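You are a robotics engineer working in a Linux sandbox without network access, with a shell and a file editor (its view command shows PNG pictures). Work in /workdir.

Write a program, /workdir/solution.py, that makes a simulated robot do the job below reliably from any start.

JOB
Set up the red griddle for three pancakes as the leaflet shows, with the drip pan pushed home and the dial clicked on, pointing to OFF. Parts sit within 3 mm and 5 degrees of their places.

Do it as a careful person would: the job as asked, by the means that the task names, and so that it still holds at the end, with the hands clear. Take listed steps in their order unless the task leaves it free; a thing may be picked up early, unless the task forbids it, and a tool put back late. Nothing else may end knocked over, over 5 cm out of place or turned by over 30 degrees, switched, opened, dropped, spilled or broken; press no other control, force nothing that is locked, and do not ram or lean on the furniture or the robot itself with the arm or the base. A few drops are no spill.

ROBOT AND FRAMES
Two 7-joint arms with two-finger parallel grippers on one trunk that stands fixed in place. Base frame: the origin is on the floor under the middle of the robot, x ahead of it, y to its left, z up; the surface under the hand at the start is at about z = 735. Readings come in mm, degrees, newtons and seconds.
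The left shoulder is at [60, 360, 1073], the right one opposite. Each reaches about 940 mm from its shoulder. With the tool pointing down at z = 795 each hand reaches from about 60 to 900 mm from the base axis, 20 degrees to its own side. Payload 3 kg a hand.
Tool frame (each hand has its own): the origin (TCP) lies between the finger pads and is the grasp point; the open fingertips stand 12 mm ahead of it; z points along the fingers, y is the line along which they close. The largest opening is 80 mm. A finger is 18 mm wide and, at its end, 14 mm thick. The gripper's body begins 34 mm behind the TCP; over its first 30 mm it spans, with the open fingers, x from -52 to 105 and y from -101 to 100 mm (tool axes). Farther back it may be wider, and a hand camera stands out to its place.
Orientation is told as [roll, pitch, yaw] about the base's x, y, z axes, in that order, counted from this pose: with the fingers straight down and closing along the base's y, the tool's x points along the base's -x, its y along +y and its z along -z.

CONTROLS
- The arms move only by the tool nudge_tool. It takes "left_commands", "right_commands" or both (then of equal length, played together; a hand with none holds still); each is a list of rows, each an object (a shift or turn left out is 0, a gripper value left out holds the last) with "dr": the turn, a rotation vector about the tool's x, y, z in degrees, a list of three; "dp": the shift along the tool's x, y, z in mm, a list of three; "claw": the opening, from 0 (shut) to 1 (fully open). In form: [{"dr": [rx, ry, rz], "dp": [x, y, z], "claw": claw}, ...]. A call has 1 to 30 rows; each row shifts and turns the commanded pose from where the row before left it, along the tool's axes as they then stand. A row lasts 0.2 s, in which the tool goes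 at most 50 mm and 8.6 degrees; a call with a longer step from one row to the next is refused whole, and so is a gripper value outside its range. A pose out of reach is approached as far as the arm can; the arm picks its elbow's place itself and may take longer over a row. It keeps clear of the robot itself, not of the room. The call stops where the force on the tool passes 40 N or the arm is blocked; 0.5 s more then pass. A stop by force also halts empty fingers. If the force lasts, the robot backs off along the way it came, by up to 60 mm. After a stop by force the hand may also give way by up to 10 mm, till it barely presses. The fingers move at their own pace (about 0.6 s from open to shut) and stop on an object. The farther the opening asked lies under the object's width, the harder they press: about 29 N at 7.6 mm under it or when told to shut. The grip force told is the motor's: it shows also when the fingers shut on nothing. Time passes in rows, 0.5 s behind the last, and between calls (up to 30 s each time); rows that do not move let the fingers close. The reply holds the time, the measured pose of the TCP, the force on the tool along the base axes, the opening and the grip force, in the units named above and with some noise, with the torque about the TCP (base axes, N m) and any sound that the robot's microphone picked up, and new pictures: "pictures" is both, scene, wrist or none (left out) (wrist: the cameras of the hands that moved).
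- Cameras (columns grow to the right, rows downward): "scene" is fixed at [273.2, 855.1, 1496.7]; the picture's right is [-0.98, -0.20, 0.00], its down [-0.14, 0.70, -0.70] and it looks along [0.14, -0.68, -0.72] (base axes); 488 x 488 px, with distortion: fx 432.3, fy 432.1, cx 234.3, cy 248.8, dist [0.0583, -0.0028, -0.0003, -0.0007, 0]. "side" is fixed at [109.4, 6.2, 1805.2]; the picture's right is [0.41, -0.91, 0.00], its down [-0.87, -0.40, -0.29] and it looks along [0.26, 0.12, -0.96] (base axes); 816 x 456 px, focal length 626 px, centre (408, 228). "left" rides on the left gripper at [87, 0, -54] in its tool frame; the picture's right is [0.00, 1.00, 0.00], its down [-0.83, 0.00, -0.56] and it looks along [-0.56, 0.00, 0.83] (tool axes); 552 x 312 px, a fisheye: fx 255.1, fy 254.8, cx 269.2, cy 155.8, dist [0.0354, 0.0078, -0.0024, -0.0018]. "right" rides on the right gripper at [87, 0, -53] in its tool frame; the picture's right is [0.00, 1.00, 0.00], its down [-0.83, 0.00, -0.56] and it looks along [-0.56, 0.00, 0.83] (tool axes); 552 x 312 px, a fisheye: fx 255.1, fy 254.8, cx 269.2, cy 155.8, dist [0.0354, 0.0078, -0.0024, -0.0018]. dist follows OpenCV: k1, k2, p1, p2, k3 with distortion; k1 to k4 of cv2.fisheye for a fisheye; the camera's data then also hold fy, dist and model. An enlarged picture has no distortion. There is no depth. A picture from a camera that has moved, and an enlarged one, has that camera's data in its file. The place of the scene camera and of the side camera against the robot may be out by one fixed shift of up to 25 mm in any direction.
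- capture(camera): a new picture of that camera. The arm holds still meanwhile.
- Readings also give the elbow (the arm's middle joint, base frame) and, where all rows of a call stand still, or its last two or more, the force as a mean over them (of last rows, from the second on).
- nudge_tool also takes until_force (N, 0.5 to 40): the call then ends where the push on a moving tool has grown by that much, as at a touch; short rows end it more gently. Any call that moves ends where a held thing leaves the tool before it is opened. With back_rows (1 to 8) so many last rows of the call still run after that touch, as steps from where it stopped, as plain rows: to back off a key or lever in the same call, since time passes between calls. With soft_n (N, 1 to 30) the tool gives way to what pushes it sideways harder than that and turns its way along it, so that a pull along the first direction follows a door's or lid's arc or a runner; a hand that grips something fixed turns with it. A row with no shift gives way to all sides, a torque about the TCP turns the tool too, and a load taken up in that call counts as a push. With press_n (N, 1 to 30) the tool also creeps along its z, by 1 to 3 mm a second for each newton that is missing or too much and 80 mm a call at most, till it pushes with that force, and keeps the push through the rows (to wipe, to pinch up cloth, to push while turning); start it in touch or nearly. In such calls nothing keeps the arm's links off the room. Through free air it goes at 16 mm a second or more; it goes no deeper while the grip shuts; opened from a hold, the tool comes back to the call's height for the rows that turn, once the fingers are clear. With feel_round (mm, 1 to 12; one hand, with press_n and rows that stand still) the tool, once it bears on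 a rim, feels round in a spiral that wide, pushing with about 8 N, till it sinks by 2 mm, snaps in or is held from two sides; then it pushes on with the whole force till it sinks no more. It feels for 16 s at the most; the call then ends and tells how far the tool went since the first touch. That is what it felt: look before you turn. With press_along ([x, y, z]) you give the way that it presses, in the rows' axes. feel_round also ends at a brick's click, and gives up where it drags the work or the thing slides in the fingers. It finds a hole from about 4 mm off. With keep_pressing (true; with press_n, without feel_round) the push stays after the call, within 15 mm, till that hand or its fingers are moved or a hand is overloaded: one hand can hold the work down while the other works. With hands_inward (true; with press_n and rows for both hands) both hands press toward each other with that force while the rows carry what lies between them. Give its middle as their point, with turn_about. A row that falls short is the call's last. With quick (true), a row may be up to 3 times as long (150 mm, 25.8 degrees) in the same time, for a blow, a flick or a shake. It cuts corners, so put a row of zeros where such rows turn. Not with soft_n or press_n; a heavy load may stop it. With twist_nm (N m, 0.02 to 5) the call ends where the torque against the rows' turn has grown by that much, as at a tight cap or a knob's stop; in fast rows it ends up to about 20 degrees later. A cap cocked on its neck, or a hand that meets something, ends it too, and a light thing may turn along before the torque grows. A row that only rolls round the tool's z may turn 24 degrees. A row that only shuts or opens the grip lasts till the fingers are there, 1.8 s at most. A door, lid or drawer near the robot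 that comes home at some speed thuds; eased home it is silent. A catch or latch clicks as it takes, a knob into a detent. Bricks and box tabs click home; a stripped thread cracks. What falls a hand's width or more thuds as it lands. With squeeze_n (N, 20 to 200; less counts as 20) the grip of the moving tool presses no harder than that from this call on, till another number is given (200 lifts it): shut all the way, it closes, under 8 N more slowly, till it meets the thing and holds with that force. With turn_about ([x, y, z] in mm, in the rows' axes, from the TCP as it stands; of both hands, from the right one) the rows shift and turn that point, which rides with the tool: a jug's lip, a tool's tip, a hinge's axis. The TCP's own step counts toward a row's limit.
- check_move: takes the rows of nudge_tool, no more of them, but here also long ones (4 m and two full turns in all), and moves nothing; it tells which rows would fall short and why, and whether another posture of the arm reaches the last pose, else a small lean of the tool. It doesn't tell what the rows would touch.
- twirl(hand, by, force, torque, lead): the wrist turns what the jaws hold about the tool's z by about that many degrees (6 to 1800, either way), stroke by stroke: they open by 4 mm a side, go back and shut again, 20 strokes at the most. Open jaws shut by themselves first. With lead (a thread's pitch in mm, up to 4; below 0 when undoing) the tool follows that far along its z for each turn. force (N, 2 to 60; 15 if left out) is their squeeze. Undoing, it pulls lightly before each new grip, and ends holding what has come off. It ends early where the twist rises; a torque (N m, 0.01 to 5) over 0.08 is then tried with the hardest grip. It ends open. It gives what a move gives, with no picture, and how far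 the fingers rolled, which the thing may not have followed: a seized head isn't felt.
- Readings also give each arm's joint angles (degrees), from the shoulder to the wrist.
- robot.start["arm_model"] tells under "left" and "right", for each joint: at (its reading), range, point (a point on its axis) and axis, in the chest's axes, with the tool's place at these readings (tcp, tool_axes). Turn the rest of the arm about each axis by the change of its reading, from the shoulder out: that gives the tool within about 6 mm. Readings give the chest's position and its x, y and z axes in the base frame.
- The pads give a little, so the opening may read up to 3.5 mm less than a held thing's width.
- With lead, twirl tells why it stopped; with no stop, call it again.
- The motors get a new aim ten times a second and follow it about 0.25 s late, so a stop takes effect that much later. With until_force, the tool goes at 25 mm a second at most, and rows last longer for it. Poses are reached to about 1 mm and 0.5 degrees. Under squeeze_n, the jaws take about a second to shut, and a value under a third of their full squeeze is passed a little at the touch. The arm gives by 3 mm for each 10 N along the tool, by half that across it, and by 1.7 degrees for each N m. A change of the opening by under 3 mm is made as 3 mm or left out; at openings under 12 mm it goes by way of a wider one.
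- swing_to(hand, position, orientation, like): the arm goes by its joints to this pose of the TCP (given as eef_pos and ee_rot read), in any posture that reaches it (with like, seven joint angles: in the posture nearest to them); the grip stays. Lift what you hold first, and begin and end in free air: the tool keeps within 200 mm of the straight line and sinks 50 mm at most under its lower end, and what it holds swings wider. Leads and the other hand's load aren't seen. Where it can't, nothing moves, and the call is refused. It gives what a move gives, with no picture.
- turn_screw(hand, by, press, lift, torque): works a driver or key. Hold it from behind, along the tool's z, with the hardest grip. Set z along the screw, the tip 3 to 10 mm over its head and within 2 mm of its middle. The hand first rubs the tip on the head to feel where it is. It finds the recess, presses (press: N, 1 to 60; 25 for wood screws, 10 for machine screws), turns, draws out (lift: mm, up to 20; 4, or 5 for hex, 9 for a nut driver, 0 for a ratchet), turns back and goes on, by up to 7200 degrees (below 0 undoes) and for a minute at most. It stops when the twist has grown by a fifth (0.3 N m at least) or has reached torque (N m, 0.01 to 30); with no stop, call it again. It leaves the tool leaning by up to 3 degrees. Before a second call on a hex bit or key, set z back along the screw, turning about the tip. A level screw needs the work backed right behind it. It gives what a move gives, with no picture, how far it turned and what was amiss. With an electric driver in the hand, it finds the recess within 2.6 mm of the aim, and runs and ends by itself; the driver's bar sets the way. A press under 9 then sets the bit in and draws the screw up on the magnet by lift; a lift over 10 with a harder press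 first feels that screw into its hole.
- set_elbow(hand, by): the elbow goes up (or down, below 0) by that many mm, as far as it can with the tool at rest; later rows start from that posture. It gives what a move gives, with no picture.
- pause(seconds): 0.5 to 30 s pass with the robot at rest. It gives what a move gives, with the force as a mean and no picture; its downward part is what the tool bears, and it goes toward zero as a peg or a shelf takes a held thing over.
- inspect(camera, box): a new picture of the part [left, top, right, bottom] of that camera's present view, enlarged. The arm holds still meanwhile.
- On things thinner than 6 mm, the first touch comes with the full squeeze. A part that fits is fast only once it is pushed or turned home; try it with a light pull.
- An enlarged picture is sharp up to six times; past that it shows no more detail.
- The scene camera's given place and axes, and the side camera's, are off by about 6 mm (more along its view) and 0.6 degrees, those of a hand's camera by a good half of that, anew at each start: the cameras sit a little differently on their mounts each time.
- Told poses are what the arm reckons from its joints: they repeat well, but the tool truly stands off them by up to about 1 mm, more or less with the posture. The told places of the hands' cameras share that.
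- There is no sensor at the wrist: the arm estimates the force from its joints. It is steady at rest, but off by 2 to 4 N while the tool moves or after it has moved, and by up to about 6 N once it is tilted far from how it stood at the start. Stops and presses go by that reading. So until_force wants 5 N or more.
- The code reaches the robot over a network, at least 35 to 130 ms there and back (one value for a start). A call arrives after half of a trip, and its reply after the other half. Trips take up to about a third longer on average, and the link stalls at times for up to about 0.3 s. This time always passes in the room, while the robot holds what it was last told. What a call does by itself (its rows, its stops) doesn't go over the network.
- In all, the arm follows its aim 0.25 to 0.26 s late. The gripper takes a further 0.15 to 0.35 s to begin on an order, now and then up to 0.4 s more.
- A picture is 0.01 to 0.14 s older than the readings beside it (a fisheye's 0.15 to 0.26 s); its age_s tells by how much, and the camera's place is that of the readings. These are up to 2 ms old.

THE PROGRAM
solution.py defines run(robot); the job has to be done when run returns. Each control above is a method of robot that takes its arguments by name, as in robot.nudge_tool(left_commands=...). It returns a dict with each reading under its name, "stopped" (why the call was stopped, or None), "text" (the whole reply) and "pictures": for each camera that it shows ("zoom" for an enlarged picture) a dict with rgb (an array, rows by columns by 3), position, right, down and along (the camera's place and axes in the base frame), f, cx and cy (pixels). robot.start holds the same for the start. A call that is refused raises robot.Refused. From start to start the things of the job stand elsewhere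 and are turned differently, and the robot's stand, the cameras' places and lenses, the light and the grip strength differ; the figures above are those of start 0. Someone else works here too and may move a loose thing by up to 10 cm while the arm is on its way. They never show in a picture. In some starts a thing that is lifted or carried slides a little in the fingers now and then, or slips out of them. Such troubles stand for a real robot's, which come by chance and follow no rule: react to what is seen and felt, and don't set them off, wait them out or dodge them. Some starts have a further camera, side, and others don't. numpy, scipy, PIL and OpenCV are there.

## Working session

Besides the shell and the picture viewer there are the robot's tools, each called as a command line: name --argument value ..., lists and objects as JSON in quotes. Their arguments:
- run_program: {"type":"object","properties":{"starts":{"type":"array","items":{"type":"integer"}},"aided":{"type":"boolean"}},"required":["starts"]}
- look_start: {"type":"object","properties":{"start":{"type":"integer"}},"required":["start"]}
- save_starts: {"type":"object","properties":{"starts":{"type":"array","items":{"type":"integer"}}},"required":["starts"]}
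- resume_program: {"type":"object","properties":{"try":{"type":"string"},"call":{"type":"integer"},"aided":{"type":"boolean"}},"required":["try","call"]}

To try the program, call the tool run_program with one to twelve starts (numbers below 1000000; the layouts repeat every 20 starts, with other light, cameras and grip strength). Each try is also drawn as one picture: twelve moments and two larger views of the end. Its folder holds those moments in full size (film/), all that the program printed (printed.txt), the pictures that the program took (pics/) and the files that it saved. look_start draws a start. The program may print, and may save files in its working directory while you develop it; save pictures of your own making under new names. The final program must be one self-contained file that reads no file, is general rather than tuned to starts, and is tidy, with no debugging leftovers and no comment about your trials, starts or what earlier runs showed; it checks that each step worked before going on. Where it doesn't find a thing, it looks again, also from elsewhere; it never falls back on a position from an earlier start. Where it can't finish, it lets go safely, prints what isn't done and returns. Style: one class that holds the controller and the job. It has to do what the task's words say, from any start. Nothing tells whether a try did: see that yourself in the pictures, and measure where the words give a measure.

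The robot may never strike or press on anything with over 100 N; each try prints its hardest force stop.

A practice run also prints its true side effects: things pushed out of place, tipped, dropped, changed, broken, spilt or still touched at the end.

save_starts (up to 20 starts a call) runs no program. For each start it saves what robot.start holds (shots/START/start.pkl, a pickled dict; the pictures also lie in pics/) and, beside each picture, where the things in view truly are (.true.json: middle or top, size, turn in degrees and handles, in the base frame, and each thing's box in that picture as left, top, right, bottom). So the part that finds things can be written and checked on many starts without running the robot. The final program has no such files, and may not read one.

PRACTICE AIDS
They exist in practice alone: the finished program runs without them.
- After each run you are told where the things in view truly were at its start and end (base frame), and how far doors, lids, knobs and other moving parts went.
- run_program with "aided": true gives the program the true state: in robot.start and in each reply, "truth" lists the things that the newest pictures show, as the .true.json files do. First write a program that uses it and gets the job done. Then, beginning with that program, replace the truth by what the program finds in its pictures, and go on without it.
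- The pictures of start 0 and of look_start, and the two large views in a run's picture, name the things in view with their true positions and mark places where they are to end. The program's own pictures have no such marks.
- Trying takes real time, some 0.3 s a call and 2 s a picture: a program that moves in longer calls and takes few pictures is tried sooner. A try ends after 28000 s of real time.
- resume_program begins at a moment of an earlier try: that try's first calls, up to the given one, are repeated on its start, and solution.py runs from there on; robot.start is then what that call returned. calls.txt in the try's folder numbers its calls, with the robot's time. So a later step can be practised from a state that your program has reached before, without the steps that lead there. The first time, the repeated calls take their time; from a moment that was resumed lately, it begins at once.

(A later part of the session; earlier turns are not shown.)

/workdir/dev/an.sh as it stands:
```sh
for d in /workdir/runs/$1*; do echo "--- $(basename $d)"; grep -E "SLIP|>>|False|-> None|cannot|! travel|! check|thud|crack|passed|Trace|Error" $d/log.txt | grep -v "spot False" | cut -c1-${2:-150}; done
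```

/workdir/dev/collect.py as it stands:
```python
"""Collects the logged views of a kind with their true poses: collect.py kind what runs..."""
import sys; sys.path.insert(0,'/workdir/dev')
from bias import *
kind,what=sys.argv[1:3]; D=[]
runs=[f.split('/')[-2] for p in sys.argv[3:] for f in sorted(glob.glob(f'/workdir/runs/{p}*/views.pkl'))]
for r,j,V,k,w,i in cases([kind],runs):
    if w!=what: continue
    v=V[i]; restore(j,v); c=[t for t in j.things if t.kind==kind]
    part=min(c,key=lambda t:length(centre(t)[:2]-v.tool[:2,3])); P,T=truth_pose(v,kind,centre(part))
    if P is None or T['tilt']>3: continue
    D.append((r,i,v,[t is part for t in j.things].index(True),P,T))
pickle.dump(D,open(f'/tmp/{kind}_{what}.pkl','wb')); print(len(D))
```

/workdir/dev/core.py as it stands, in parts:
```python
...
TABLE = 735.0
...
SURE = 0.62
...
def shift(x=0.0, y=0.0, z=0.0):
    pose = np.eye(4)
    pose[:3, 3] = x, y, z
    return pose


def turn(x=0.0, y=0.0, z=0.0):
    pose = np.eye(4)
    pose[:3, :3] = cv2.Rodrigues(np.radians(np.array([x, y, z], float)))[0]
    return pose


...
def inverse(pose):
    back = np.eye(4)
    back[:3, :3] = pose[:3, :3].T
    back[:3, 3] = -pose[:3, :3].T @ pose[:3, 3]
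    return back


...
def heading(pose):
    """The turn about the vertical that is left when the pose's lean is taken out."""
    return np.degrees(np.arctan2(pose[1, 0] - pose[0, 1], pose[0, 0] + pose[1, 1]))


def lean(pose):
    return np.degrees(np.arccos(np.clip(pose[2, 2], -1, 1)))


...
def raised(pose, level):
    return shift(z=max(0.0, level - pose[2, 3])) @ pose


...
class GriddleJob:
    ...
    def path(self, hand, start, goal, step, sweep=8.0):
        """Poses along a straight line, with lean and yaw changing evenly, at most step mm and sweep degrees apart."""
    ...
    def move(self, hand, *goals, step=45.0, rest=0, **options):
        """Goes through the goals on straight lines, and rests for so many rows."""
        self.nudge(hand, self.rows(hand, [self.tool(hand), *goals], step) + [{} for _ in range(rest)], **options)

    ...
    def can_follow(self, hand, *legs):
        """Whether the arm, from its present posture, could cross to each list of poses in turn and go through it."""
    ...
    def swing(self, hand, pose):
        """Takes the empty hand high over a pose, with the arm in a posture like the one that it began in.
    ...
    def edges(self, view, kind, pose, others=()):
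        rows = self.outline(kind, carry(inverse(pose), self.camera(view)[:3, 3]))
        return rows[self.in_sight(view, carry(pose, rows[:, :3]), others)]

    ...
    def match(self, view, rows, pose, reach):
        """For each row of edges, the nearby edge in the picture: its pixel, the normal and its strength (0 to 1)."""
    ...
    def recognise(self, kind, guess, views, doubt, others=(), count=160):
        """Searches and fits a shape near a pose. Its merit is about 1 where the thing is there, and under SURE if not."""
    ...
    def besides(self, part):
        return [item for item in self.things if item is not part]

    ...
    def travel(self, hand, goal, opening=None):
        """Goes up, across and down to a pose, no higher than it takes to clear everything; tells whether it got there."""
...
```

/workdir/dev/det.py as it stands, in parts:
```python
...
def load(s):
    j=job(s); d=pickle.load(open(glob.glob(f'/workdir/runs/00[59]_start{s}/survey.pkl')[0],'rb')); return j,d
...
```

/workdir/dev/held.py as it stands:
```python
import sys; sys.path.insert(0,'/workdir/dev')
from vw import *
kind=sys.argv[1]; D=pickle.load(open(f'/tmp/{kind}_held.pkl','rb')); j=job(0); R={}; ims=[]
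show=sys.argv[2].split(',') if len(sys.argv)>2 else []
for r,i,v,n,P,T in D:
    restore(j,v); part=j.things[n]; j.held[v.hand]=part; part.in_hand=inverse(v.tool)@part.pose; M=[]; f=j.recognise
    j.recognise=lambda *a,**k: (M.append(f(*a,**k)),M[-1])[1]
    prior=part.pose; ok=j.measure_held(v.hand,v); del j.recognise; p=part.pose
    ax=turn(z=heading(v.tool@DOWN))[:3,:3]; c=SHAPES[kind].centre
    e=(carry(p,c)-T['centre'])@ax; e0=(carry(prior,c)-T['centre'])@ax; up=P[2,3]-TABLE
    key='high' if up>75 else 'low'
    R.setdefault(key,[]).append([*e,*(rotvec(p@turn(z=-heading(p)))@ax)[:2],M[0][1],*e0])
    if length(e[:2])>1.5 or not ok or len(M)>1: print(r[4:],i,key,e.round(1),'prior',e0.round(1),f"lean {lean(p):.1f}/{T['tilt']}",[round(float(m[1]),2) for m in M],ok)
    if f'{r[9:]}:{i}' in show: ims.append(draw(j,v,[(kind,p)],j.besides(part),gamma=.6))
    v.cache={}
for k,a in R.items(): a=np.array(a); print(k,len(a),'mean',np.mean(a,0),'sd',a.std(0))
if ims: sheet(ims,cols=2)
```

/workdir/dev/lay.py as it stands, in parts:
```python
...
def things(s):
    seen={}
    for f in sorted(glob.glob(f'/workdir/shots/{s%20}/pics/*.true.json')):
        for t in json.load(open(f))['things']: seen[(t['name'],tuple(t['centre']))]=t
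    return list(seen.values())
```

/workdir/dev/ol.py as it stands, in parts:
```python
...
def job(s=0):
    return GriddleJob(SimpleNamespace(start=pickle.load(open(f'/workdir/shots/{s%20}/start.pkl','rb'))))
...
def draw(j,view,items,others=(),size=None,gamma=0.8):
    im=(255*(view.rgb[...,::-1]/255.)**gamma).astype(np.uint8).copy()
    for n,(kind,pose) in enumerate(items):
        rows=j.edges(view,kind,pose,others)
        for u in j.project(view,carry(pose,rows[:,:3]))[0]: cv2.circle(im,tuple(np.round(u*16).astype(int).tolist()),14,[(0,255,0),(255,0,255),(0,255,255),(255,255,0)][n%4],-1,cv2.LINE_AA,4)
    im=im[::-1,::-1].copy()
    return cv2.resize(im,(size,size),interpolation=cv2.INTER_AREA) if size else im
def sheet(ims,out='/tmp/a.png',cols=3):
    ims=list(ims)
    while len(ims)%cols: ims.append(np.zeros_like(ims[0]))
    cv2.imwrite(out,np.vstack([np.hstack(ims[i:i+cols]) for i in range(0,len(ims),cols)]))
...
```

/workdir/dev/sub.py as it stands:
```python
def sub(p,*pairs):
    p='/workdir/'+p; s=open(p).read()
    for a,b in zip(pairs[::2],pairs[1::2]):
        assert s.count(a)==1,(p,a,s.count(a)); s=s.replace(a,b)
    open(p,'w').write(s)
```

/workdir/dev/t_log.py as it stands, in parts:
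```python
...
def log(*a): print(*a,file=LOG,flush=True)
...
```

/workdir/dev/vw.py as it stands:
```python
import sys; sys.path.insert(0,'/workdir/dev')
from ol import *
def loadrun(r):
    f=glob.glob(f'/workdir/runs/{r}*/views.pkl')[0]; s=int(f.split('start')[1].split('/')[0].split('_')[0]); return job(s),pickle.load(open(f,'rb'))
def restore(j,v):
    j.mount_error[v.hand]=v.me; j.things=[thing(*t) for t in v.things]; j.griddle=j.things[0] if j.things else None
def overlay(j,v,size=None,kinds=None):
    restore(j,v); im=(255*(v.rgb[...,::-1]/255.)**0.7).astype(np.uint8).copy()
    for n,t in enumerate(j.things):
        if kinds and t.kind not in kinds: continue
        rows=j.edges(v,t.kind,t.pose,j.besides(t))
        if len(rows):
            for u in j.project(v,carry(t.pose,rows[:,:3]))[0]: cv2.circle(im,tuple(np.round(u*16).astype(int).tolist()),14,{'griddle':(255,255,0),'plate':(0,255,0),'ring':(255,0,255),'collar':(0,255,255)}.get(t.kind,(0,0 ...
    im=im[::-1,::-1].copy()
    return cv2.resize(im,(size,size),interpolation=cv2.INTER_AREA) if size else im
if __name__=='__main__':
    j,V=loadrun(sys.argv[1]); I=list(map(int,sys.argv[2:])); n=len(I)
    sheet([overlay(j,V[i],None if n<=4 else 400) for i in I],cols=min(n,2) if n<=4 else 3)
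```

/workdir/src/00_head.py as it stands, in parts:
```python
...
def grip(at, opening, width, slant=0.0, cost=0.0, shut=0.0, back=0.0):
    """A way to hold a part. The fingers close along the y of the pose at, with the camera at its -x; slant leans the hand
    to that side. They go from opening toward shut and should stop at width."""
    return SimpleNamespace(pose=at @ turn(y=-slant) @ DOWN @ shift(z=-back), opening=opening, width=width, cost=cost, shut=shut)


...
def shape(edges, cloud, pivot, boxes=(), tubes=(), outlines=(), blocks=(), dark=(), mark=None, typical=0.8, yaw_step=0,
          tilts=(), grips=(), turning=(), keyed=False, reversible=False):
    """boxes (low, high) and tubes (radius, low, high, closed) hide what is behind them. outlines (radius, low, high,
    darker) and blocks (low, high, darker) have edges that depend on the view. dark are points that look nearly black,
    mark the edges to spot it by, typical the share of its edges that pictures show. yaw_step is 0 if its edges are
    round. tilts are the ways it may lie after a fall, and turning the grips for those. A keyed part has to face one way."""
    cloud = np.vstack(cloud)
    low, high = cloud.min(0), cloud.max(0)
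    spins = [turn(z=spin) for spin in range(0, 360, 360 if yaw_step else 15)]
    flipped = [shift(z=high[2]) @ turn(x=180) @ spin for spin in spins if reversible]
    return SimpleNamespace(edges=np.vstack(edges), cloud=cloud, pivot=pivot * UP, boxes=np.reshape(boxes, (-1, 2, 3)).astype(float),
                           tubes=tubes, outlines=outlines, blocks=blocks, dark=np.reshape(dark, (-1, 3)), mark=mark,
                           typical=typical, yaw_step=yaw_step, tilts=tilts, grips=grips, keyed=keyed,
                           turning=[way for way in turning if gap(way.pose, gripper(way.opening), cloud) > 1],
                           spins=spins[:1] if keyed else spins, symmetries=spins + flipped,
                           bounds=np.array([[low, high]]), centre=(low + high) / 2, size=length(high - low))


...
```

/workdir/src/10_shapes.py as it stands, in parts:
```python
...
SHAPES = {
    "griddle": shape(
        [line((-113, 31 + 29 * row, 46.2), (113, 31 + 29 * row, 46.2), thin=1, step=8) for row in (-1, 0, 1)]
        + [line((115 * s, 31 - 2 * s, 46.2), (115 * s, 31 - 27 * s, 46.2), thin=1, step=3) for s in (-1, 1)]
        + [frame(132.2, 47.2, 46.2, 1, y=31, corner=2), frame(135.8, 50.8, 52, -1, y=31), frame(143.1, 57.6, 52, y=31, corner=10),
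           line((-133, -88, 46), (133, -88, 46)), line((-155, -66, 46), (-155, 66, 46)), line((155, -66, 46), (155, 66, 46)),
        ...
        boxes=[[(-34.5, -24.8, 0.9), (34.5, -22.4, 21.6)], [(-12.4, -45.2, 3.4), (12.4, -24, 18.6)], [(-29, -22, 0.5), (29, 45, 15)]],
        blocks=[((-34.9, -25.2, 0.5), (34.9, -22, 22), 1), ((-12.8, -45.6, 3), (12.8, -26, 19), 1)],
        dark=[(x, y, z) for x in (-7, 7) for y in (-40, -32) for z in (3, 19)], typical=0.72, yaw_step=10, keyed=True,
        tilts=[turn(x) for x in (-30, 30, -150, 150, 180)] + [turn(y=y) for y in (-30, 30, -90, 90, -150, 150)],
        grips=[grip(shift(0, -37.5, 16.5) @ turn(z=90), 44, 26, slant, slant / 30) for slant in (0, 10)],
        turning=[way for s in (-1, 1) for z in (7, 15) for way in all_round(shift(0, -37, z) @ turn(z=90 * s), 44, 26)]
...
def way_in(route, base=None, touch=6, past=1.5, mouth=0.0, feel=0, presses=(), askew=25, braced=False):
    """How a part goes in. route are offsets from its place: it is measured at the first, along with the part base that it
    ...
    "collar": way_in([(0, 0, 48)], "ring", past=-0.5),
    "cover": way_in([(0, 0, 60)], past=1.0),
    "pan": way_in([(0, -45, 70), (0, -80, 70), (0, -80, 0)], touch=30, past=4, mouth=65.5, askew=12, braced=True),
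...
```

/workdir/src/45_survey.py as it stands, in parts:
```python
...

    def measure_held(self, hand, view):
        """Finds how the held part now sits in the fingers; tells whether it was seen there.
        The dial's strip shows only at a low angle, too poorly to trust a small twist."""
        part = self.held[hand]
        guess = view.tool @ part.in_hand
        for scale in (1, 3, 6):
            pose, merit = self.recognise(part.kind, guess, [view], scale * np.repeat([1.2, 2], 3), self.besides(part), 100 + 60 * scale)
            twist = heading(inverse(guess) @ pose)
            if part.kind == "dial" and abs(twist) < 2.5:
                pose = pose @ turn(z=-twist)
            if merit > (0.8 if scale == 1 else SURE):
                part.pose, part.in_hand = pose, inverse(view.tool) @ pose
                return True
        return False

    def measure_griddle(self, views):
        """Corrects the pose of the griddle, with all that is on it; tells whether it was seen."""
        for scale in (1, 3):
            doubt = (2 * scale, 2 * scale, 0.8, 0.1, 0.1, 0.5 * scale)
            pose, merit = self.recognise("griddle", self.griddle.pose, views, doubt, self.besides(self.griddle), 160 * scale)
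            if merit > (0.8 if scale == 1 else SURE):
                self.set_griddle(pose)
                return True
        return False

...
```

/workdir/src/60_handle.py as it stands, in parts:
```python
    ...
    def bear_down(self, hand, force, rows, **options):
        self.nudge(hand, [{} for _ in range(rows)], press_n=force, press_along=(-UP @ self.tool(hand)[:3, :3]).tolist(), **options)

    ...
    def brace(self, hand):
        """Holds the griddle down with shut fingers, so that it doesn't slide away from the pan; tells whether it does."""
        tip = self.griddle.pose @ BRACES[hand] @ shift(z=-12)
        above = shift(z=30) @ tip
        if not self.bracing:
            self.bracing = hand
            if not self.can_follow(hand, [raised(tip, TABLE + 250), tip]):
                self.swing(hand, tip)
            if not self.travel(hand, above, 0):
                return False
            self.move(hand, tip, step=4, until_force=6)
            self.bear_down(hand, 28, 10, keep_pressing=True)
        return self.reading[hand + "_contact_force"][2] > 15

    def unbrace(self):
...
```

View /tmp/a.png

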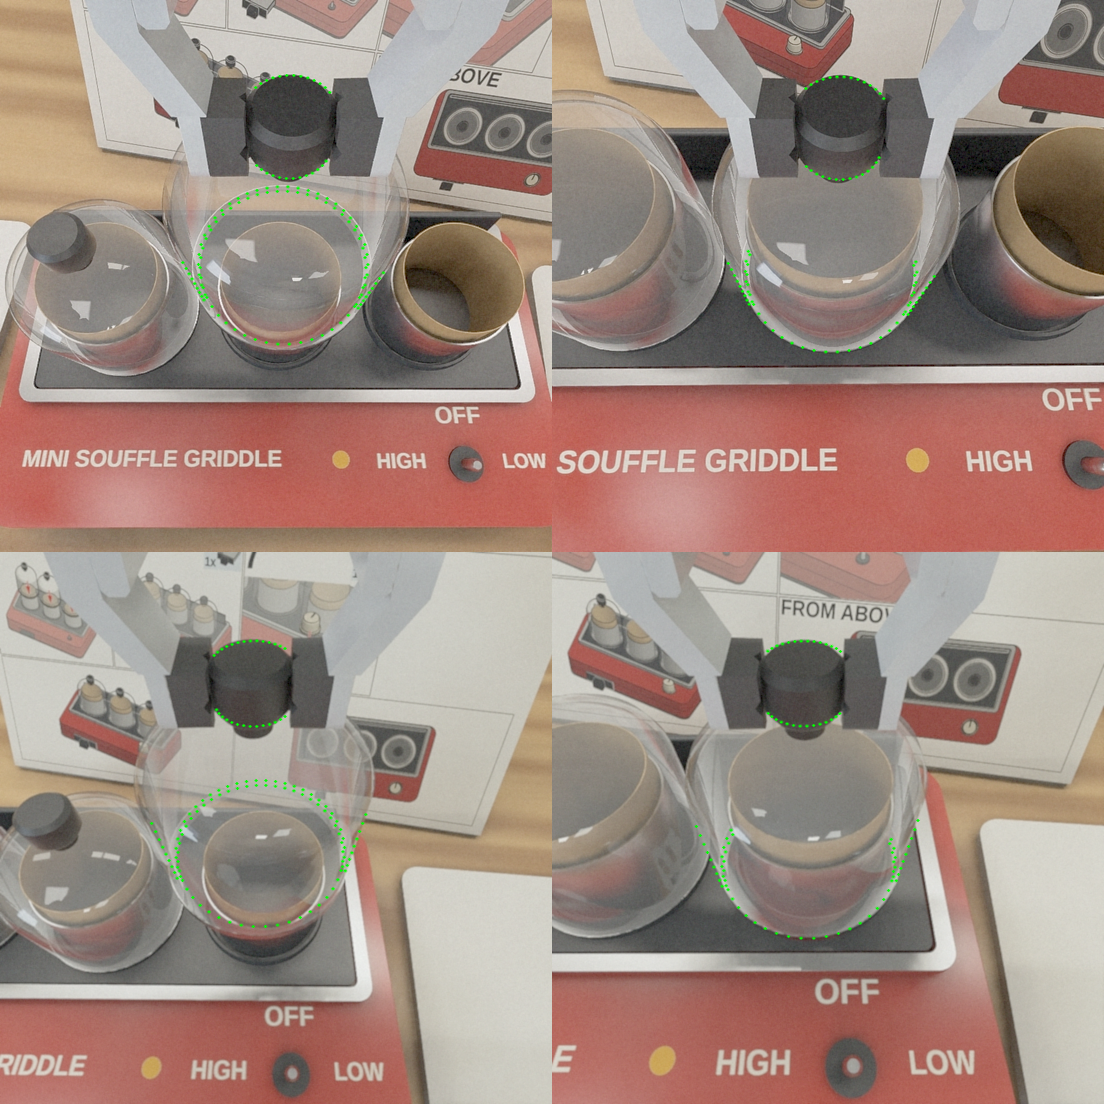

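```bash
cd /workdir && python3 dev/collect.py pan held 020 021 014 016 019 && sed -i "s/key='high' if up>75 else 'low'/key='high' if up>(75 if kind=='cover' else 45) else 'low'/" dev/held.py && python3 dev/held.py pan 19:86,19:88,19:95,17:94
```

```text
38
start10 83 low [-0.9 -1.7 -0.2] prior [-0.  -1.9 -0.2] lean 0.8/1 [1.23] True
start16 89 low [-1.7  0.6  0.3] prior [-0.5  0.3 -0.2] lean 1.1/1 [1.19] True
start19 86 high [-1.1  0.1 -5.5] prior [-0.4  0.3 -1.6] lean 12.3/0 [0.8, 0.97] True
start19 95 high [-2.   1.1  0.8] prior [-0.4  0.6  1. ] lean 1.4/1 [0.89] True
start3 91 low [-1.8  0.4  0. ] prior [-0.5  0.4 -0.9] lean 0.6/0 [1.24] True
start3 92 low [-0.4  1.8  0.9] prior [-2.1  0.3  1.1] lean 1.0/1 [0.51, 0.69] True
start5 94 high [-1.5  0.7 -0.8] prior [-0.2  0.4 -0.6] lean 0.7/0 [1.07] True
start5 97 low [-2.5 -0.   1.6] prior [ 2.6 -0.2 -3.2] lean 2.3/1 [0.69, 0.88] True
start7 90 low [ 1.2  0.  -0.1] prior [-2.2  0.  -1.2] lean 3.5/1 [0.69, 0.67] True
start7 100 high [-2.5  0.5 -0.7] prior [-0.5  0.4  0.9] lean 1.8/2 [1.0] True
start7 102 low [1.5 0.7 0.3] prior [-2.6  0.8 -1.1] lean 5.0/1 [0.73, 0.65] True
start7 103 low [ 1.7 -0.  -1.6] prior [ 2.1 -1.3 -1.9] lean 1.8/1 [1.34] True
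start7 116 low [-1.5 -0.3 -0.2] prior [-1.8 -0.5 -1. ] lean 1.3/1 [0.85] True
start9 95 high [-1.   1.5  0.4] prior [ 0.5  1.1 -1. ] lean 1.1/0 [1.2] True
start9 101 low [-2.   0.7 -0.1] prior [-0.4  0.  -3. ] lean 1.5/1 [1.01] True
start7 2 high [-1.9 -0.   0.3] prior [-1.  -0.5 -0.5] lean 0.2/0 [0.87] True
start7 13 high [-1.5 -0.3  0.5] prior [-0.6 -0.4 -0.3] lean 0.2/0 [0.89] True
start7 15 high [-2.6  1.6  8.5] prior [-0.5  0.2 10.1] lean 8.9/1 [0.83] True
low 17 mean [-0.58  0.28 -0.08 -0.27 -0.68  1.01 -0.39 -0.03 -1.  ] sd [1.18 0.75 0.68 0.62 1.63 0.26 1.47 0.78 1.08]
high 21 mean [-0.98  0.33  0.07  0.09  0.94  1.05  0.09  0.08  0.02] sd [0.81 0.59 2.28 0.31 3.27 0.14 0.74 0.55 2.33]
```

View /tmp/a.png

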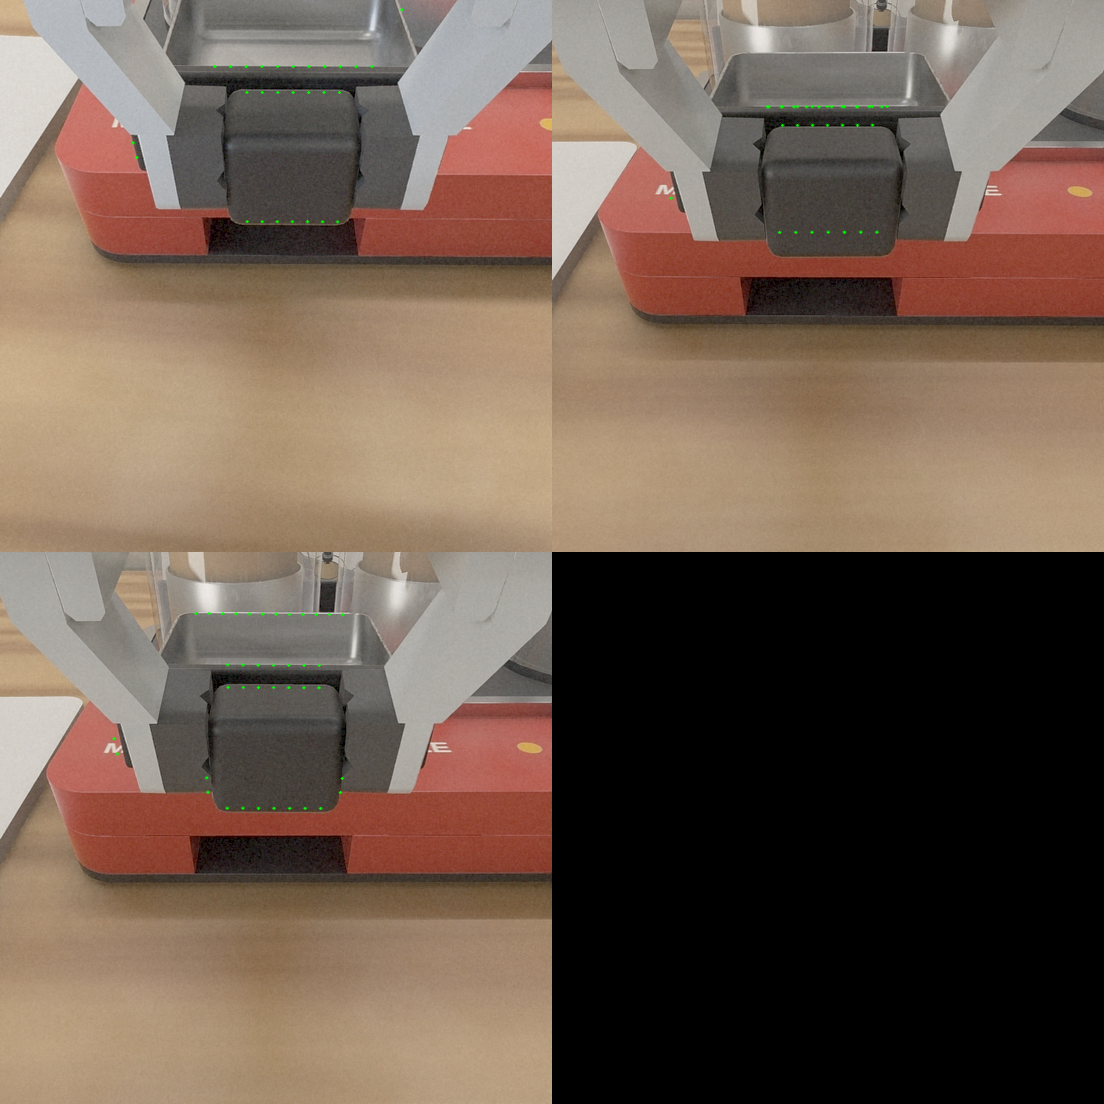

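```bash
cd /workdir && python3 - <<'E'
import re,glob
for f in sorted(glob.glob('runs/0[12]*/log.txt')):
    if f.split('/')[1][:3] not in ('011','012','014','016','018','019','020','021'): continue
    kind=None; prev=''
    for l in open(f):
        if l.startswith('== '): kind=l.split()[1]
        m=re.match(r'   held v(\d+) (\w+) (\[.*?\]) d \(([-\d.]+),([-\d.]+),([-\d.]+)\) y([-\d.]+) t\[\s*([-\d.]+)\s+([-\d.]+)',l)
        if m:
            d=list(map(float,m.groups()[3:]))
            if ('seize' in prev or 'put_aside' in prev) and (max(map(abs,d[:3]))>3.5 or max(map(abs,d[3:]))>3.5 or m[2]=='False'): print(f.split('/')[1],kind,l.strip()[:110])
        if '! call' not in l: prev=l
E
```

```text
012_start2 dial held v110 True [0.87] d (0.4,-0.3,0.4) y-1.0 t[-3.4 -4.7]
012_start2 dial held v118 True [-0.00 0.30 0.92] d (3.4,5.7,2.3) y-13.1 t[-24.3 -10.9]
012_start5 plate held v32 True [0.92] d (1.9,-0.8,0.8) y-0.2 t[-2.2 -5.5]
012_start5 plate held v44 True [0.93] d (2.0,-0.5,0.7) y0.0 t[-2.2 -4.8]
012_start5 plate held v56 True [0.66 0.86] d (3.4,0.5,0.4) y-0.0 t[ 0.1 -8.9]
012_start5 plate held v68 True [0.84] d (3.0,-0.1,-1.3) y-0.5 t[-0.4 -7.8]
012_start5 plate held v80 True [0.90] d (2.7,0.1,-0.2) y-0.2 t[-0.2 -7.6]
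012_start5 plate held v92 True [0.86] d (3.1,0.4,0.0) y0.1 t[ 0.  -8.4]
012_start5 plate held v97 True [0.93] d (3.2,-0.5,-0.6) y-0.1 t[-0.1 -7.6]
012_start5 plate held v109 True [0.91] d (3.0,0.2,-0.4) y-0.1 t[ 0.2 -7.5]
012_start5 plate held v121 True [0.90] d (2.2,0.4,-0.0) y0.0 t[-0.  -7.3]
012_start5 plate held v133 True [0.87] d (2.6,0.2,-0.3) y-0.0 t[-0.2 -7.5]
012_start7 pan held v119 True [0.56 0.00 0.66] d (-2.0,-1.0,-3.2) y4.4 t[-3.5 -0. ]
014_start7 dial held v126 True [1.19] d (-0.1,-0.3,-0.3) y-7.5 t[1.1 0.4]
014_start7 dial held v130 True [1.24] d (0.8,-0.5,-0.1) y-8.0 t[1.3 0.1]
014_start7 dial held v134 True [1.20] d (0.7,-0.3,0.4) y-7.9 t[1.4 0.5]
014_start7 dial held v138 True [1.19] d (0.6,-0.4,0.5) y-6.7 t[1.3 0.6]
014_start7 dial held v142 True [1.18] d (0.3,-0.6,0.6) y-7.4 t[1.4 0.3]
014_start7 dial held v146 True [1.18] d (-0.0,-0.6,0.2) y-6.1 t[1.2 0.3]
014_start7 dial held v150 True [1.17] d (0.6,-0.6,0.4) y-7.7 t[1.  0.4]
014_start7 dial held v154 True [1.23] d (0.5,-0.2,-0.4) y-7.4 t[1.2 0.2]
014_start7 dial held v158 True [1.22] d (-0.0,-0.9,0.2) y-7.5 t[1.4 0.6]
014_start7 dial held v162 True [1.22] d (0.5,-0.3,0.5) y-7.8 t[1.4 0.4]
014_start7 dial held v166 True [1.18] d (-0.1,-0.2,-0.0) y-3.7 t[1.  0.1]
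014_start7 dial held v170 True [1.21] d (1.0,-0.3,0.2) y-8.4 t[1.2 0.4]
014_start7 dial held v174 True [1.18] d (0.8,-0.2,0.2) y-5.5 t[1.1 0.5]
014_start7 dial held v178 True [1.19] d (0.1,-0.5,-0.6) y-4.9 t[1.  0.3]
014_start7 dial held v182 True [1.22] d (0.2,-0.6,-0.2) y-4.0 t[1.1 0.4]
014_start7 dial held v186 True [1.19] d (0.0,0.2,-0.0) y-5.4 t[0.9 0.3]
014_start7 dial held v190 True [1.25] d (0.6,-0.5,0.2) y-7.5 t[1.1 0. ]
018_start7 collar held v23 True [0.64 0.67] d (-3.3,0.5,-5.3) y-0.0 t[-1.   0.4]
019_start7 dial held v55 True [0.73 0.71] d (-4.5,-0.4,-1.1) y-0.0 t[-1.5 -1.8]
021_start18 cover held v82 True [1.13] d (-1.6,1.5,-6.1) y0.0 t[ 1.2 -0.7]
021_start19 pan held v86 True [0.77 0.86] d (0.5,-18.8,1.3) y-2.7 t[-12.3  -0.5]
021_start19 pan held v88 True [0.77 0.47 0.83] d (0.3,21.0,-2.1) y0.8 t[0.  0.1]
```

```bash
cd /workdir/dev && python3 - <<'E'
from sub import sub
s=open('/workdir/src/45_survey.py').read()
a=s.index('    def measure_held'); b=s.index('    def measure_griddle')
s=s[:a]+'''    def measure_held(self, hand, view):
        """Finds how the held part now sits in the fingers: as it was gripped, slid down, or, least likely, in any other
        way. Tells whether it was seen there. The dial's strip shows at too low an angle to trust a small twist."""
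        part, found = self.held[hand], []
        guess = view.tool @ part.in_hand
        for drop, scale, cost in ((0, 1, 0), (5, 1.5, 0.08), (10, 1.5, 0.08), (0, 3, 0.22), (0, 6, 0.22)):
            pose, merit = self.recognise(part.kind, shift(z=-drop) @ guess, [view], scale * np.repeat([1.2, 2], 3),
                                         self.besides(part), int(100 + 60 * scale))
            if merit > SURE:
                found.append((merit - cost, pose))
            if merit - cost > 0.95:
                break
        if found:
            pose = max(found, key=lambda option: option[0])[1]
            twist = heading(inverse(guess) @ pose)
            part.pose = pose @ turn(z=-twist) if part.kind == "dial" and abs(twist) < 2.5 else pose
            part.in_hand = inverse(view.tool) @ part.pose
        return bool(found)

'''+s[b:]
open('/workdir/src/45_survey.py','w').write(s)
sub('src/10_shapes.py','"cover": way_in([(0, 0, 60)], past=1.0),','"cover": way_in([(0, 0, 60)], past=1.0, mouth=2.5, feel=3),')
sub('src/60_handle.py','''        above = shift(z=30) @ tip
        if not self.bracing:
            self.bracing = hand
            if not self.can_follow(hand, [raised(tip, TABLE + 250), tip]):
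                self.swing(hand, tip)
            if not self.travel(hand, above, 0):
                return False
            self.move(hand, tip, step=4, until_force=6)
            self.bear_down(hand, 28, 10, keep_pressing=True)
        return self.reading[hand + "_contact_force"][2] > 15
''','''        if not self.bracing and not self.can_follow(hand, [raised(tip, TABLE + 250), tip]):
            self.swing(hand, tip)
        self.bracing = hand
        for _ in range(2):
            if not self.presses(hand) and self.travel(hand, shift(z=30) @ tip, 0):
                self.move(hand, tip, step=4, until_force=6)
                self.bear_down(hand, 28, 10, keep_pressing=True)
        return self.presses(hand)

    def presses(self, hand):
        return self.reading[hand + "_contact_force"][2] > 15
''')
E
cd /workdir; python3 dev/build.py; sed -i 's/or not ok or len(M)>1/and key=="high" or abs(e[2])>2 or not ok/' dev/held.py; python3 dev/held.py pan; python3 dev/held.py cover; for k in ring collar plate dial; do python3 dev/collect.py $k held 020 021; python3 dev/held.py $k; done
```

```text
start19 86 high [ 0.8  1.1 -6.1] prior [-0.4  0.3 -1.6] lean 12.4/0 [0.8, 0.93, 0.72, 0.96, 0.76] True
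start19 95 high [-1.8  0.8  0.8] prior [-0.4  0.6  1. ] lean 1.5/1 [0.82, 0.87, 0.71, 0.96, 0.68] True
start3 92 low [ 0.5  1.9 -5.3] prior [-2.1  0.3  1.1] lean 5.8/1 [0.57, 0.67, 1.29] True
start5 97 low [ 3.  -0.4 -6.7] prior [ 2.6 -0.2 -3.2] lean 4.0/1 [0.67, 1.17] True
start7 91 low [ 3.7  0.2 -7.2] prior [ 2.3  0.2 -2.3] lean 4.4/1 [0.76, 1.33] True
start7 100 high [-2.4  0.5 -0.7] prior [-0.5  0.4  0.9] lean 1.8/2 [1.0] True
start9 95 high [-1.   1.6  0.4] prior [ 0.5  1.1 -1. ] lean 1.0/0 [1.19] True
start7 2 high [ 2.5 -0.1 -2.1] prior [-1.  -0.5 -0.5] lean 1.7/0 [0.87, 1.07] True
start7 15 high [-0.2 -0.4  7.9] prior [-0.5  0.2 10.1] lean 8.9/1 [0.92, 0.98, 0.96, 0.98, 0.44] True
low 17 mean [-0.19  0.17 -1.56 -0.18  0.81  0.99 -0.39 -0.03 -1.  ] sd [1.61 0.77 2.34 0.83 1.9  0.27 1.47 0.78 1.08]
high 21 mean [-0.51  0.24 -0.14  0.02  0.79  1.04  0.09  0.08  0.02] sd [0.99 0.58 2.28 0.34 3.34 0.14 0.74 0.55 2.33]
start10 77 high [-1.5  0.6  1.1] prior [-1.6 -0.5  0.6] lean 1.3/1 [1.04] True
start11 65 high [1.  1.7 0.1] prior [ 0.7  1.1 -0.1] lean 1.0/0 [1.1] True
start15 65 high [ 0.7  2.  -0.6] prior [ 0.5  1.  -1.1] lean 1.1/0 [1.0] True
start15 72 high [ 1.8  1.6 -0.8] prior [ 1.3  0.3 -1.3] lean 1.0/1 [0.88, 0.94, 0.65, 1.02, 0.91] True
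start17 79 high [ 2.   0.8 -0.8] prior [ 0.5  1.  -0.9] lean 2.1/1 [1.13] True
start17 85 high [ 1.9 -1.  -0.1] prior [ 0.5 -0.9 -0.6] lean 1.2/1 [1.01] True
start18 70 high [ 1.7  1.1 -1.5] prior [ 1.7  1.2 -1.9] lean 0.8/1 [1.1] True
start18 82 high [-3.5  1.4  3.2] prior [-0.2  0.   7.8] lean 1.2/1 [0.99] True
start19 80 high [ 0.8 -1.4  0.1] prior [0.6 0.  0.5] lean 0.6/2 [1.12] True
high 36 mean [ 0.23  0.25  0.05 -0.01 -0.57  1.03  0.27  0.22 -0.27] sd [1.05 0.82 0.85 0.6  0.79 0.08 0.82 0.64 1.58]
low 36 mean [-0.41  0.23  0.07 -0.02  0.74  1.1   0.05  0.25  0.1 ] sd [0.48 0.76 0.62 0.42 0.61 0.07 0.83 0.76 0.77]
60
start10 29 high [-0.1 -1.8  0.6] prior [-0.5 -0.4  1.1] lean 0.4/0 [1.22] True
start10 31 high [ 0.3 -1.6  0.1] prior [ 0.4 -1.8  0.2] lean 0.2/0 [1.45] True
start11 31 high [1.3 1.5 0. ] prior [1.2 1.2 0. ] lean 0.3/0 [1.48] True
start11 43 high [ 1.2  1.4 -0.4] prior [ 1.4  0.8 -0.3] lean 0.5/0 [1.41] True
start15 29 high [0.1 1.7 0.4] prior [ 0.3  0.1 -0.1] lean 0.4/0 [1.26] True
start15 31 high [0.3 1.7 0.3] prior [0.1 1.9 0.3] lean 0.3/0 [1.36] True
start15 37 high [-0.3  1.7  0.1] prior [-0.7  1.7  0.1] lean 0.0/0 [1.29] True
high 60 mean [ 0.03  0.4   0.05 -0.02  0.24  1.31  0.09  0.22 -0.1 ] sd [0.55 0.71 0.28 0.25 0.3  0.07 0.63 0.68 0.55]
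60
start10 49 high [ 0.8 -1.6  0. ] prior [ 0.3 -1.5  0.1] lean 0.6/0 [1.05] True
start11 47 high [ 0.4  1.5 -0.2] prior [ 0.4  0.  -1.3] lean 0.3/0 [1.16] True
start11 49 high [-0.   1.7  0.6] prior [0.4 1.  0.2] lean 0.6/0 [1.16] True
start11 59 high [0.6 1.5 0.2] prior [-0.4  1.7 -0. ] lean 0.5/0 [1.18] True
start11 61 high [ 1.3  1.7 -0.1] prior [ 1.2  1.9 -0.1] lean 0.1/0 [1.18] True
start15 49 high [-0.4  1.5  0.3] prior [-0.2  1.3  0.4] lean 0.4/0 [1.07] True
start15 53 high [-0.2  1.7  0.5] prior [-0.2  1.6  0.7] lean 0.0/0 [1.16] True
high 60 mean [ 0.3   0.26 -0.08  0.03  0.09  1.15  0.06  0.16 -0.14] sd [0.44 0.75 0.37 0.25 0.28 0.03 0.59 1.12 0.5 ]
20
start12 25 high [-0.5 -1.7  0.4] prior [ 0.3 -1.2 -0. ] lean 0.5/0 [0.94, 0.98, 0.55, 0.98, 0.97] True
start15 25 high [-1.3  1.6  0.4] prior [-0.7  1.  -0.5] lean 1.1/0 [0.9, 0.87, 0.44, 0.92, 0.88] True
high 20 mean [-0.31  0.17 -0.37 -0.19  0.1   1.01 -0.17 -0.08 -0.34] sd [0.51 0.71 0.37 0.53 0.31 0.08 0.57 0.62 0.42]
22
start10 95 high [-1.6  0.   1.3] prior [-1.1 -0.1  1. ] lean 1.5/3 [1.17] True
start15 92 high [-1.5 -0.   1.1] prior [-0.9  0.4  1.1] lean 1.3/0 [1.2] True
start19 107 high [-1.8 -0.3  1. ] prior [-0.7  0.2  0.5] lean 0.6/1 [1.16] True
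high 20 mean [-0.75  0.09  1.04  0.1  -1.11  1.03  0.04  0.12  0.51] sd [0.66 0.41 0.31 0.42 0.8  0.15 0.61 0.49 0.71]
low 2 mean [ 0.41  0.12  0.86  0.1  -0.69  1.06  0.82  0.26 -0.64] sd [0.13 0.42 0.37 0.07 0.78 0.   0.29 0.6  0.59]
```

```bash
cd /workdir && cat > /tmp/v.py <<'E'
import sys; sys.path.insert(0,'/workdir/dev')
from vw import *
D=pickle.load(open('/tmp/pan_held.pkl','rb')); j=job(0); ims=[]
for r,i,v,n,P,T in D:
    if P[2,3]-TABLE<45: continue
    restore(j,v); part=j.things[n]; prior=part.pose
    if prior[2,3]-P[2,3]>5: prior=shift(z=-10)@prior
    out=[]
    for drop in (-9,-6,-3,0,3,6,9):
        p,m=j.recognise('pan',shift(z=-drop)@prior,[v],(.6,.6,1,.5,.5,.5),j.besides(part),120)
        rows=len(j.edges(v,'pan',p,j.besides(part)))
        out.append(f"{m:.2f}/{rows}/{p[2,3]-P[2,3]:+.0f}/{lean(p):.0f}")
    print(r[4:].ljust(8),i,' '.join(o.ljust(14) for o in out)); v.cache={}
    if len(ims)<6 and r[:3] in('020','021'):
        p,m=j.recognise('pan',prior,[v],(.6,.6,1,.5,.5,.5),j.besides(part),120); ims.append(draw(j,v,[('pan',p)],j.besides(part),gamma=.5)[:330])
sheet(ims,cols=2)
E
python3 /tmp/v.py
```

```text
start10  87 0.86/30/+4/1   1.00/25/+3/1   0.83/30/+0/1   1.05/25/-0/0   1.04/25/-1/1   0.73/25/-1/0   0.56/51/-13/1 
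start11  83 0.93/25/+5/0   0.92/25/+5/0   1.02/29/+1/0   1.02/27/+0/0   0.73/27/+0/0   0.96/25/-3/1   0.65/45/-12/1 
start12  94 0.45/29/+5/1   0.39/28/+4/0   1.04/35/-0/0   1.05/36/-1/0   1.04/37/-1/1   0.58/43/-7/1   0.50/40/-7/1  
start13  91 0.30/36/+5/0   1.06/48/+0/1   1.08/48/-0/0   1.09/48/-0/0   1.11/48/-1/0   0.55/43/-6/0   0.52/44/-7/1  
start14  104 0.55/29/+5/1   1.08/47/-0/1   1.10/46/-0/1   1.11/46/-0/1   1.10/45/-1/1   0.48/43/-6/0   0.65/44/-12/1 
start15  84 0.63/51/+8/0   0.76/54/+8/0   1.07/38/-0/0   1.09/38/-0/0   1.08/35/-0/0   0.39/41/-6/0   0.32/40/-8/0  
start16  93 0.36/29/+5/1   0.40/26/+4/1   1.28/31/-0/0   1.26/29/-0/0   1.26/29/-1/0   1.04/31/-1/0   0.62/50/-12/2 
start17  94 0.77/34/+5/0   0.97/25/+5/0   1.07/27/+1/0   1.06/29/+0/0   1.08/28/-0/0   0.79/28/-0/1   0.92/44/-13/1 
start17  103 0.55/47/+8/1   0.49/47/+8/1   1.08/39/-0/0   1.09/37/-1/0   1.09/37/-1/0   0.79/37/-1/0   0.56/41/-10/2 
start18  88 0.37/29/+5/0   1.20/35/+0/0   1.29/48/-1/0   1.29/48/-1/0   1.29/48/-1/0   0.62/42/-4/1   0.68/38/-13/1 
start19  86 0.43/64/+8/1   0.81/36/-0/0   0.82/37/-0/0   0.82/36/-0/0   0.39/42/-6/0   0.41/39/-6/0   0.45/36/-7/0  
start19  95 0.51/59/+10/1  0.40/44/+7/1   0.83/33/+0/1   0.81/33/+0/1   0.83/34/+0/1   0.48/37/-6/0   0.48/36/-6/1  
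start3   89 0.38/29/+5/1   0.43/28/+4/0   1.25/31/-0/0   1.27/32/-0/0   1.27/32/-1/1   0.67/30/-4/1   0.63/40/-8/1  
start5   94 0.53/53/+7/1   0.83/37/+4/1   1.11/39/-1/0   0.77/36/-1/0   0.81/36/-1/0   0.78/46/-10/1  0.81/42/-10/1 
start7   88 0.50/56/+8/1   0.45/53/+8/0   0.83/36/-0/0   0.83/36/-0/0   0.85/36/-0/0   0.77/34/-1/0   0.64/42/-10/0 
start7   100 0.72/44/+7/0   0.59/43/+7/0   0.75/43/+7/0   1.08/39/-1/2   1.13/36/-1/2   1.02/36/-2/1   0.45/43/-9/0  
start7   114 0.45/55/+8/1   0.57/54/+8/1   1.07/39/-0/0   1.10/38/-0/0   0.85/36/-0/0   0.57/47/-8/0   0.65/43/-9/0  
start9   95 0.98/25/+5/1   0.97/25/+4/0   1.32/23/-0/0   1.31/22/-0/0   1.31/22/-1/0   0.91/22/-1/0   0.76/52/-14/1 
start7   2 0.56/55/+9/0   0.60/54/+9/0   0.82/40/+0/0   0.79/38/+0/0   0.81/36/-0/0   0.48/44/-6/0   0.38/40/-7/0  
start7   13 0.48/58/+8/1   0.55/54/+8/1   0.82/36/+0/0   0.84/36/+0/0   0.78/36/+0/0   0.24/42/-7/0   0.48/42/-9/0  
start7   15 0.39/40/+9/0   1.03/49/+2/1   0.98/63/+0/1   0.96/60/-0/1   0.98/59/-0/1   0.95/59/-1/1   0.65/61/-9/0  
```

View /tmp/a.png

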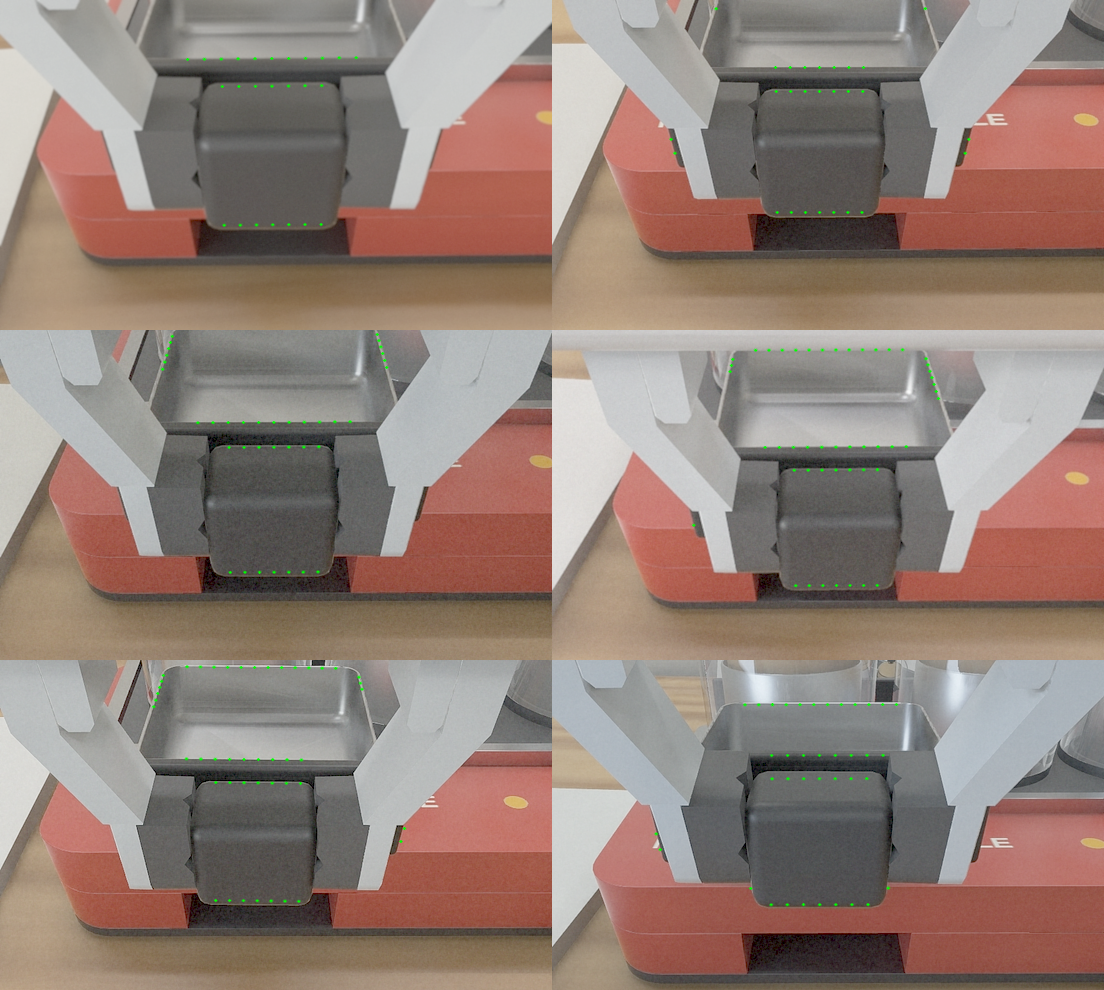

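```bash
cd /workdir/dev && python3 - <<'E'
from sub import sub
sub('src/45_survey.py','''        for drop, scale, cost in ((0, 1, 0), (5, 1.5, 0.08), (10, 1.5, 0.08), (0, 3, 0.22), (0, 6, 0.22)):
            pose, merit = self.recognise(part.kind, shift(z=-drop) @ guess, [view], scale * np.repeat([1.2, 2], 3),
                                         self.besides(part), int(100 + 60 * scale))
''','''        for drop, scale, cost in ((0, 1, 0), (4, 1, 0.1), (8, 1, 0.1), (12, 1, 0.1), (0, 3, 0.3), (0, 6, 0.3)):
            pose, merit = self.recognise(part.kind, shift(z=-drop) @ guess, [view], scale * SHAPES[part.kind].slack,
                                         self.besides(part), 100 + 60 * scale)
''')
sub('src/00_head.py','''          tilts=(), grips=(), turning=(), keyed=False, reversible=False):''','''          tilts=(), grips=(), turning=(), slack=(1.2, 1.2, 1.2, 2, 2, 2), keyed=False, reversible=False):''',
'''round. tilts are the ways it may lie after a fall, and turning the grips for those. A keyed part has to face one way."""''',
'''round. tilts are the ways it may lie after a fall, and turning the grips for those. slack is how far it may
    settle in the fingers. A keyed part has to face one way."""''',
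'''tilts=tilts, grips=grips, keyed=keyed,''','''tilts=tilts, grips=grips, slack=np.array(slack), keyed=keyed,''')
sub('src/10_shapes.py','''        grips=[grip(shift(0, -37.5, 16.5)''','''        slack=(0.6, 0.6, 1, 0.4, 0.4, 0.4),
        grips=[grip(shift(0, -37.5, 16.5)''',
'((-12.8, -45.6, 3), (12.8, -26, 19), 1)]','((-12.8, -45.6, 2.7), (12.8, -25.6, 19.5), 1)]')
E
cd /workdir; python3 dev/build.py;  python3 dev/held.py pan; python3 dev/held.py cover | tail -4; python3 dev/bias.py pan 020_start10,020_start11,020_start12,020_start13,020_start14,021_start15,021_start16,021_start17
```

```text
start5 97 low [ 1.7 -0.3 -2.8] prior [ 2.6 -0.2 -3.2] lean 0.8/1 [0.69, 0.69, 0.16, 0.52, 0.83, 0.97] True
start7 91 low [ 2.2  0.2 -2.7] prior [ 2.3  0.2 -2.3] lean 0.4/1 [1.33] True
start7 103 low [ 1.9 -0.5 -2.2] prior [ 2.1 -1.3 -1.9] lean 0.5/1 [1.34] True
low 17 mean [-0.22  0.09 -0.97 -0.19  0.16  1.02 -0.39 -0.03 -1.  ] sd [1.18 0.69 0.9  0.28 0.24 0.21 1.47 0.78 1.08]
high 21 mean [-0.05  0.13 -0.48  0.04 -0.07  1.04  0.09  0.08  0.02] sd [0.6  0.52 0.32 0.18 0.47 0.16 0.74 0.55 2.33]
start18 70 high [ 2.   1.1 -1.7] prior [ 1.7  1.2 -1.9] lean 0.8/1 [1.11] True
start18 82 high [-2.   0.8  1.1] prior [-0.2  0.   7.8] lean 0.8/1 [0.87, 1.18] True
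high 36 mean [ 0.27  0.25  0.03 -0.01 -0.58  1.04  0.27  0.22 -0.27] sd [0.96 0.73 0.65 0.59 0.83 0.07 0.82 0.64 1.58]
low 36 mean [-0.41  0.22  0.06 -0.01  0.73  1.1   0.05  0.25  0.1 ] sd [0.48 0.75 0.62 0.41 0.62 0.07 0.83 0.76 0.77]
('pan', 'base') 20 mean [-0.74  0.03  0.01 -0.   -0.   -0.02  1.09] sd [0.81 0.77 0.38 0.01 0.01 0.22 0.02]
('pan', 'far') 21 mean [ 0.   -0.11 -0.66 -0.03 -0.32  0.07  1.21] sd [0.55 0.51 0.5  0.33 0.28 0.25 0.42]
('pan', 'held') 12 mean [-0.23  0.25 -0.19  0.09 -0.06 -0.05  1.14] sd [0.5  0.57 0.37 0.23 0.59 0.43 0.05]
('pan', 'near') 23 mean [ 0.73  0.   -0.49 -0.02 -0.39  0.1   1.12] sd [0.53 0.6  0.39 0.5  0.47 0.49 0.2 ]
```

```bash
cd /workdir && sed -i 's/((-12.8, -45.6, 2.7), (12.8, -25.6, 19.5), 1)/((-12.8, -45.6, 2.4), (12.8, -25.6, 19.2), 1)/' src/10_shapes.py && python3 dev/build.py dev/t_log.py && python3 dev/held.py pan | tail -1
```

```text
high 21 mean [-0.03  0.14 -0.43  0.06 -0.    1.07  0.09  0.08  0.02] sd [0.69 0.52 0.41 0.18 0.52 0.17 0.74 0.55 2.33]
```

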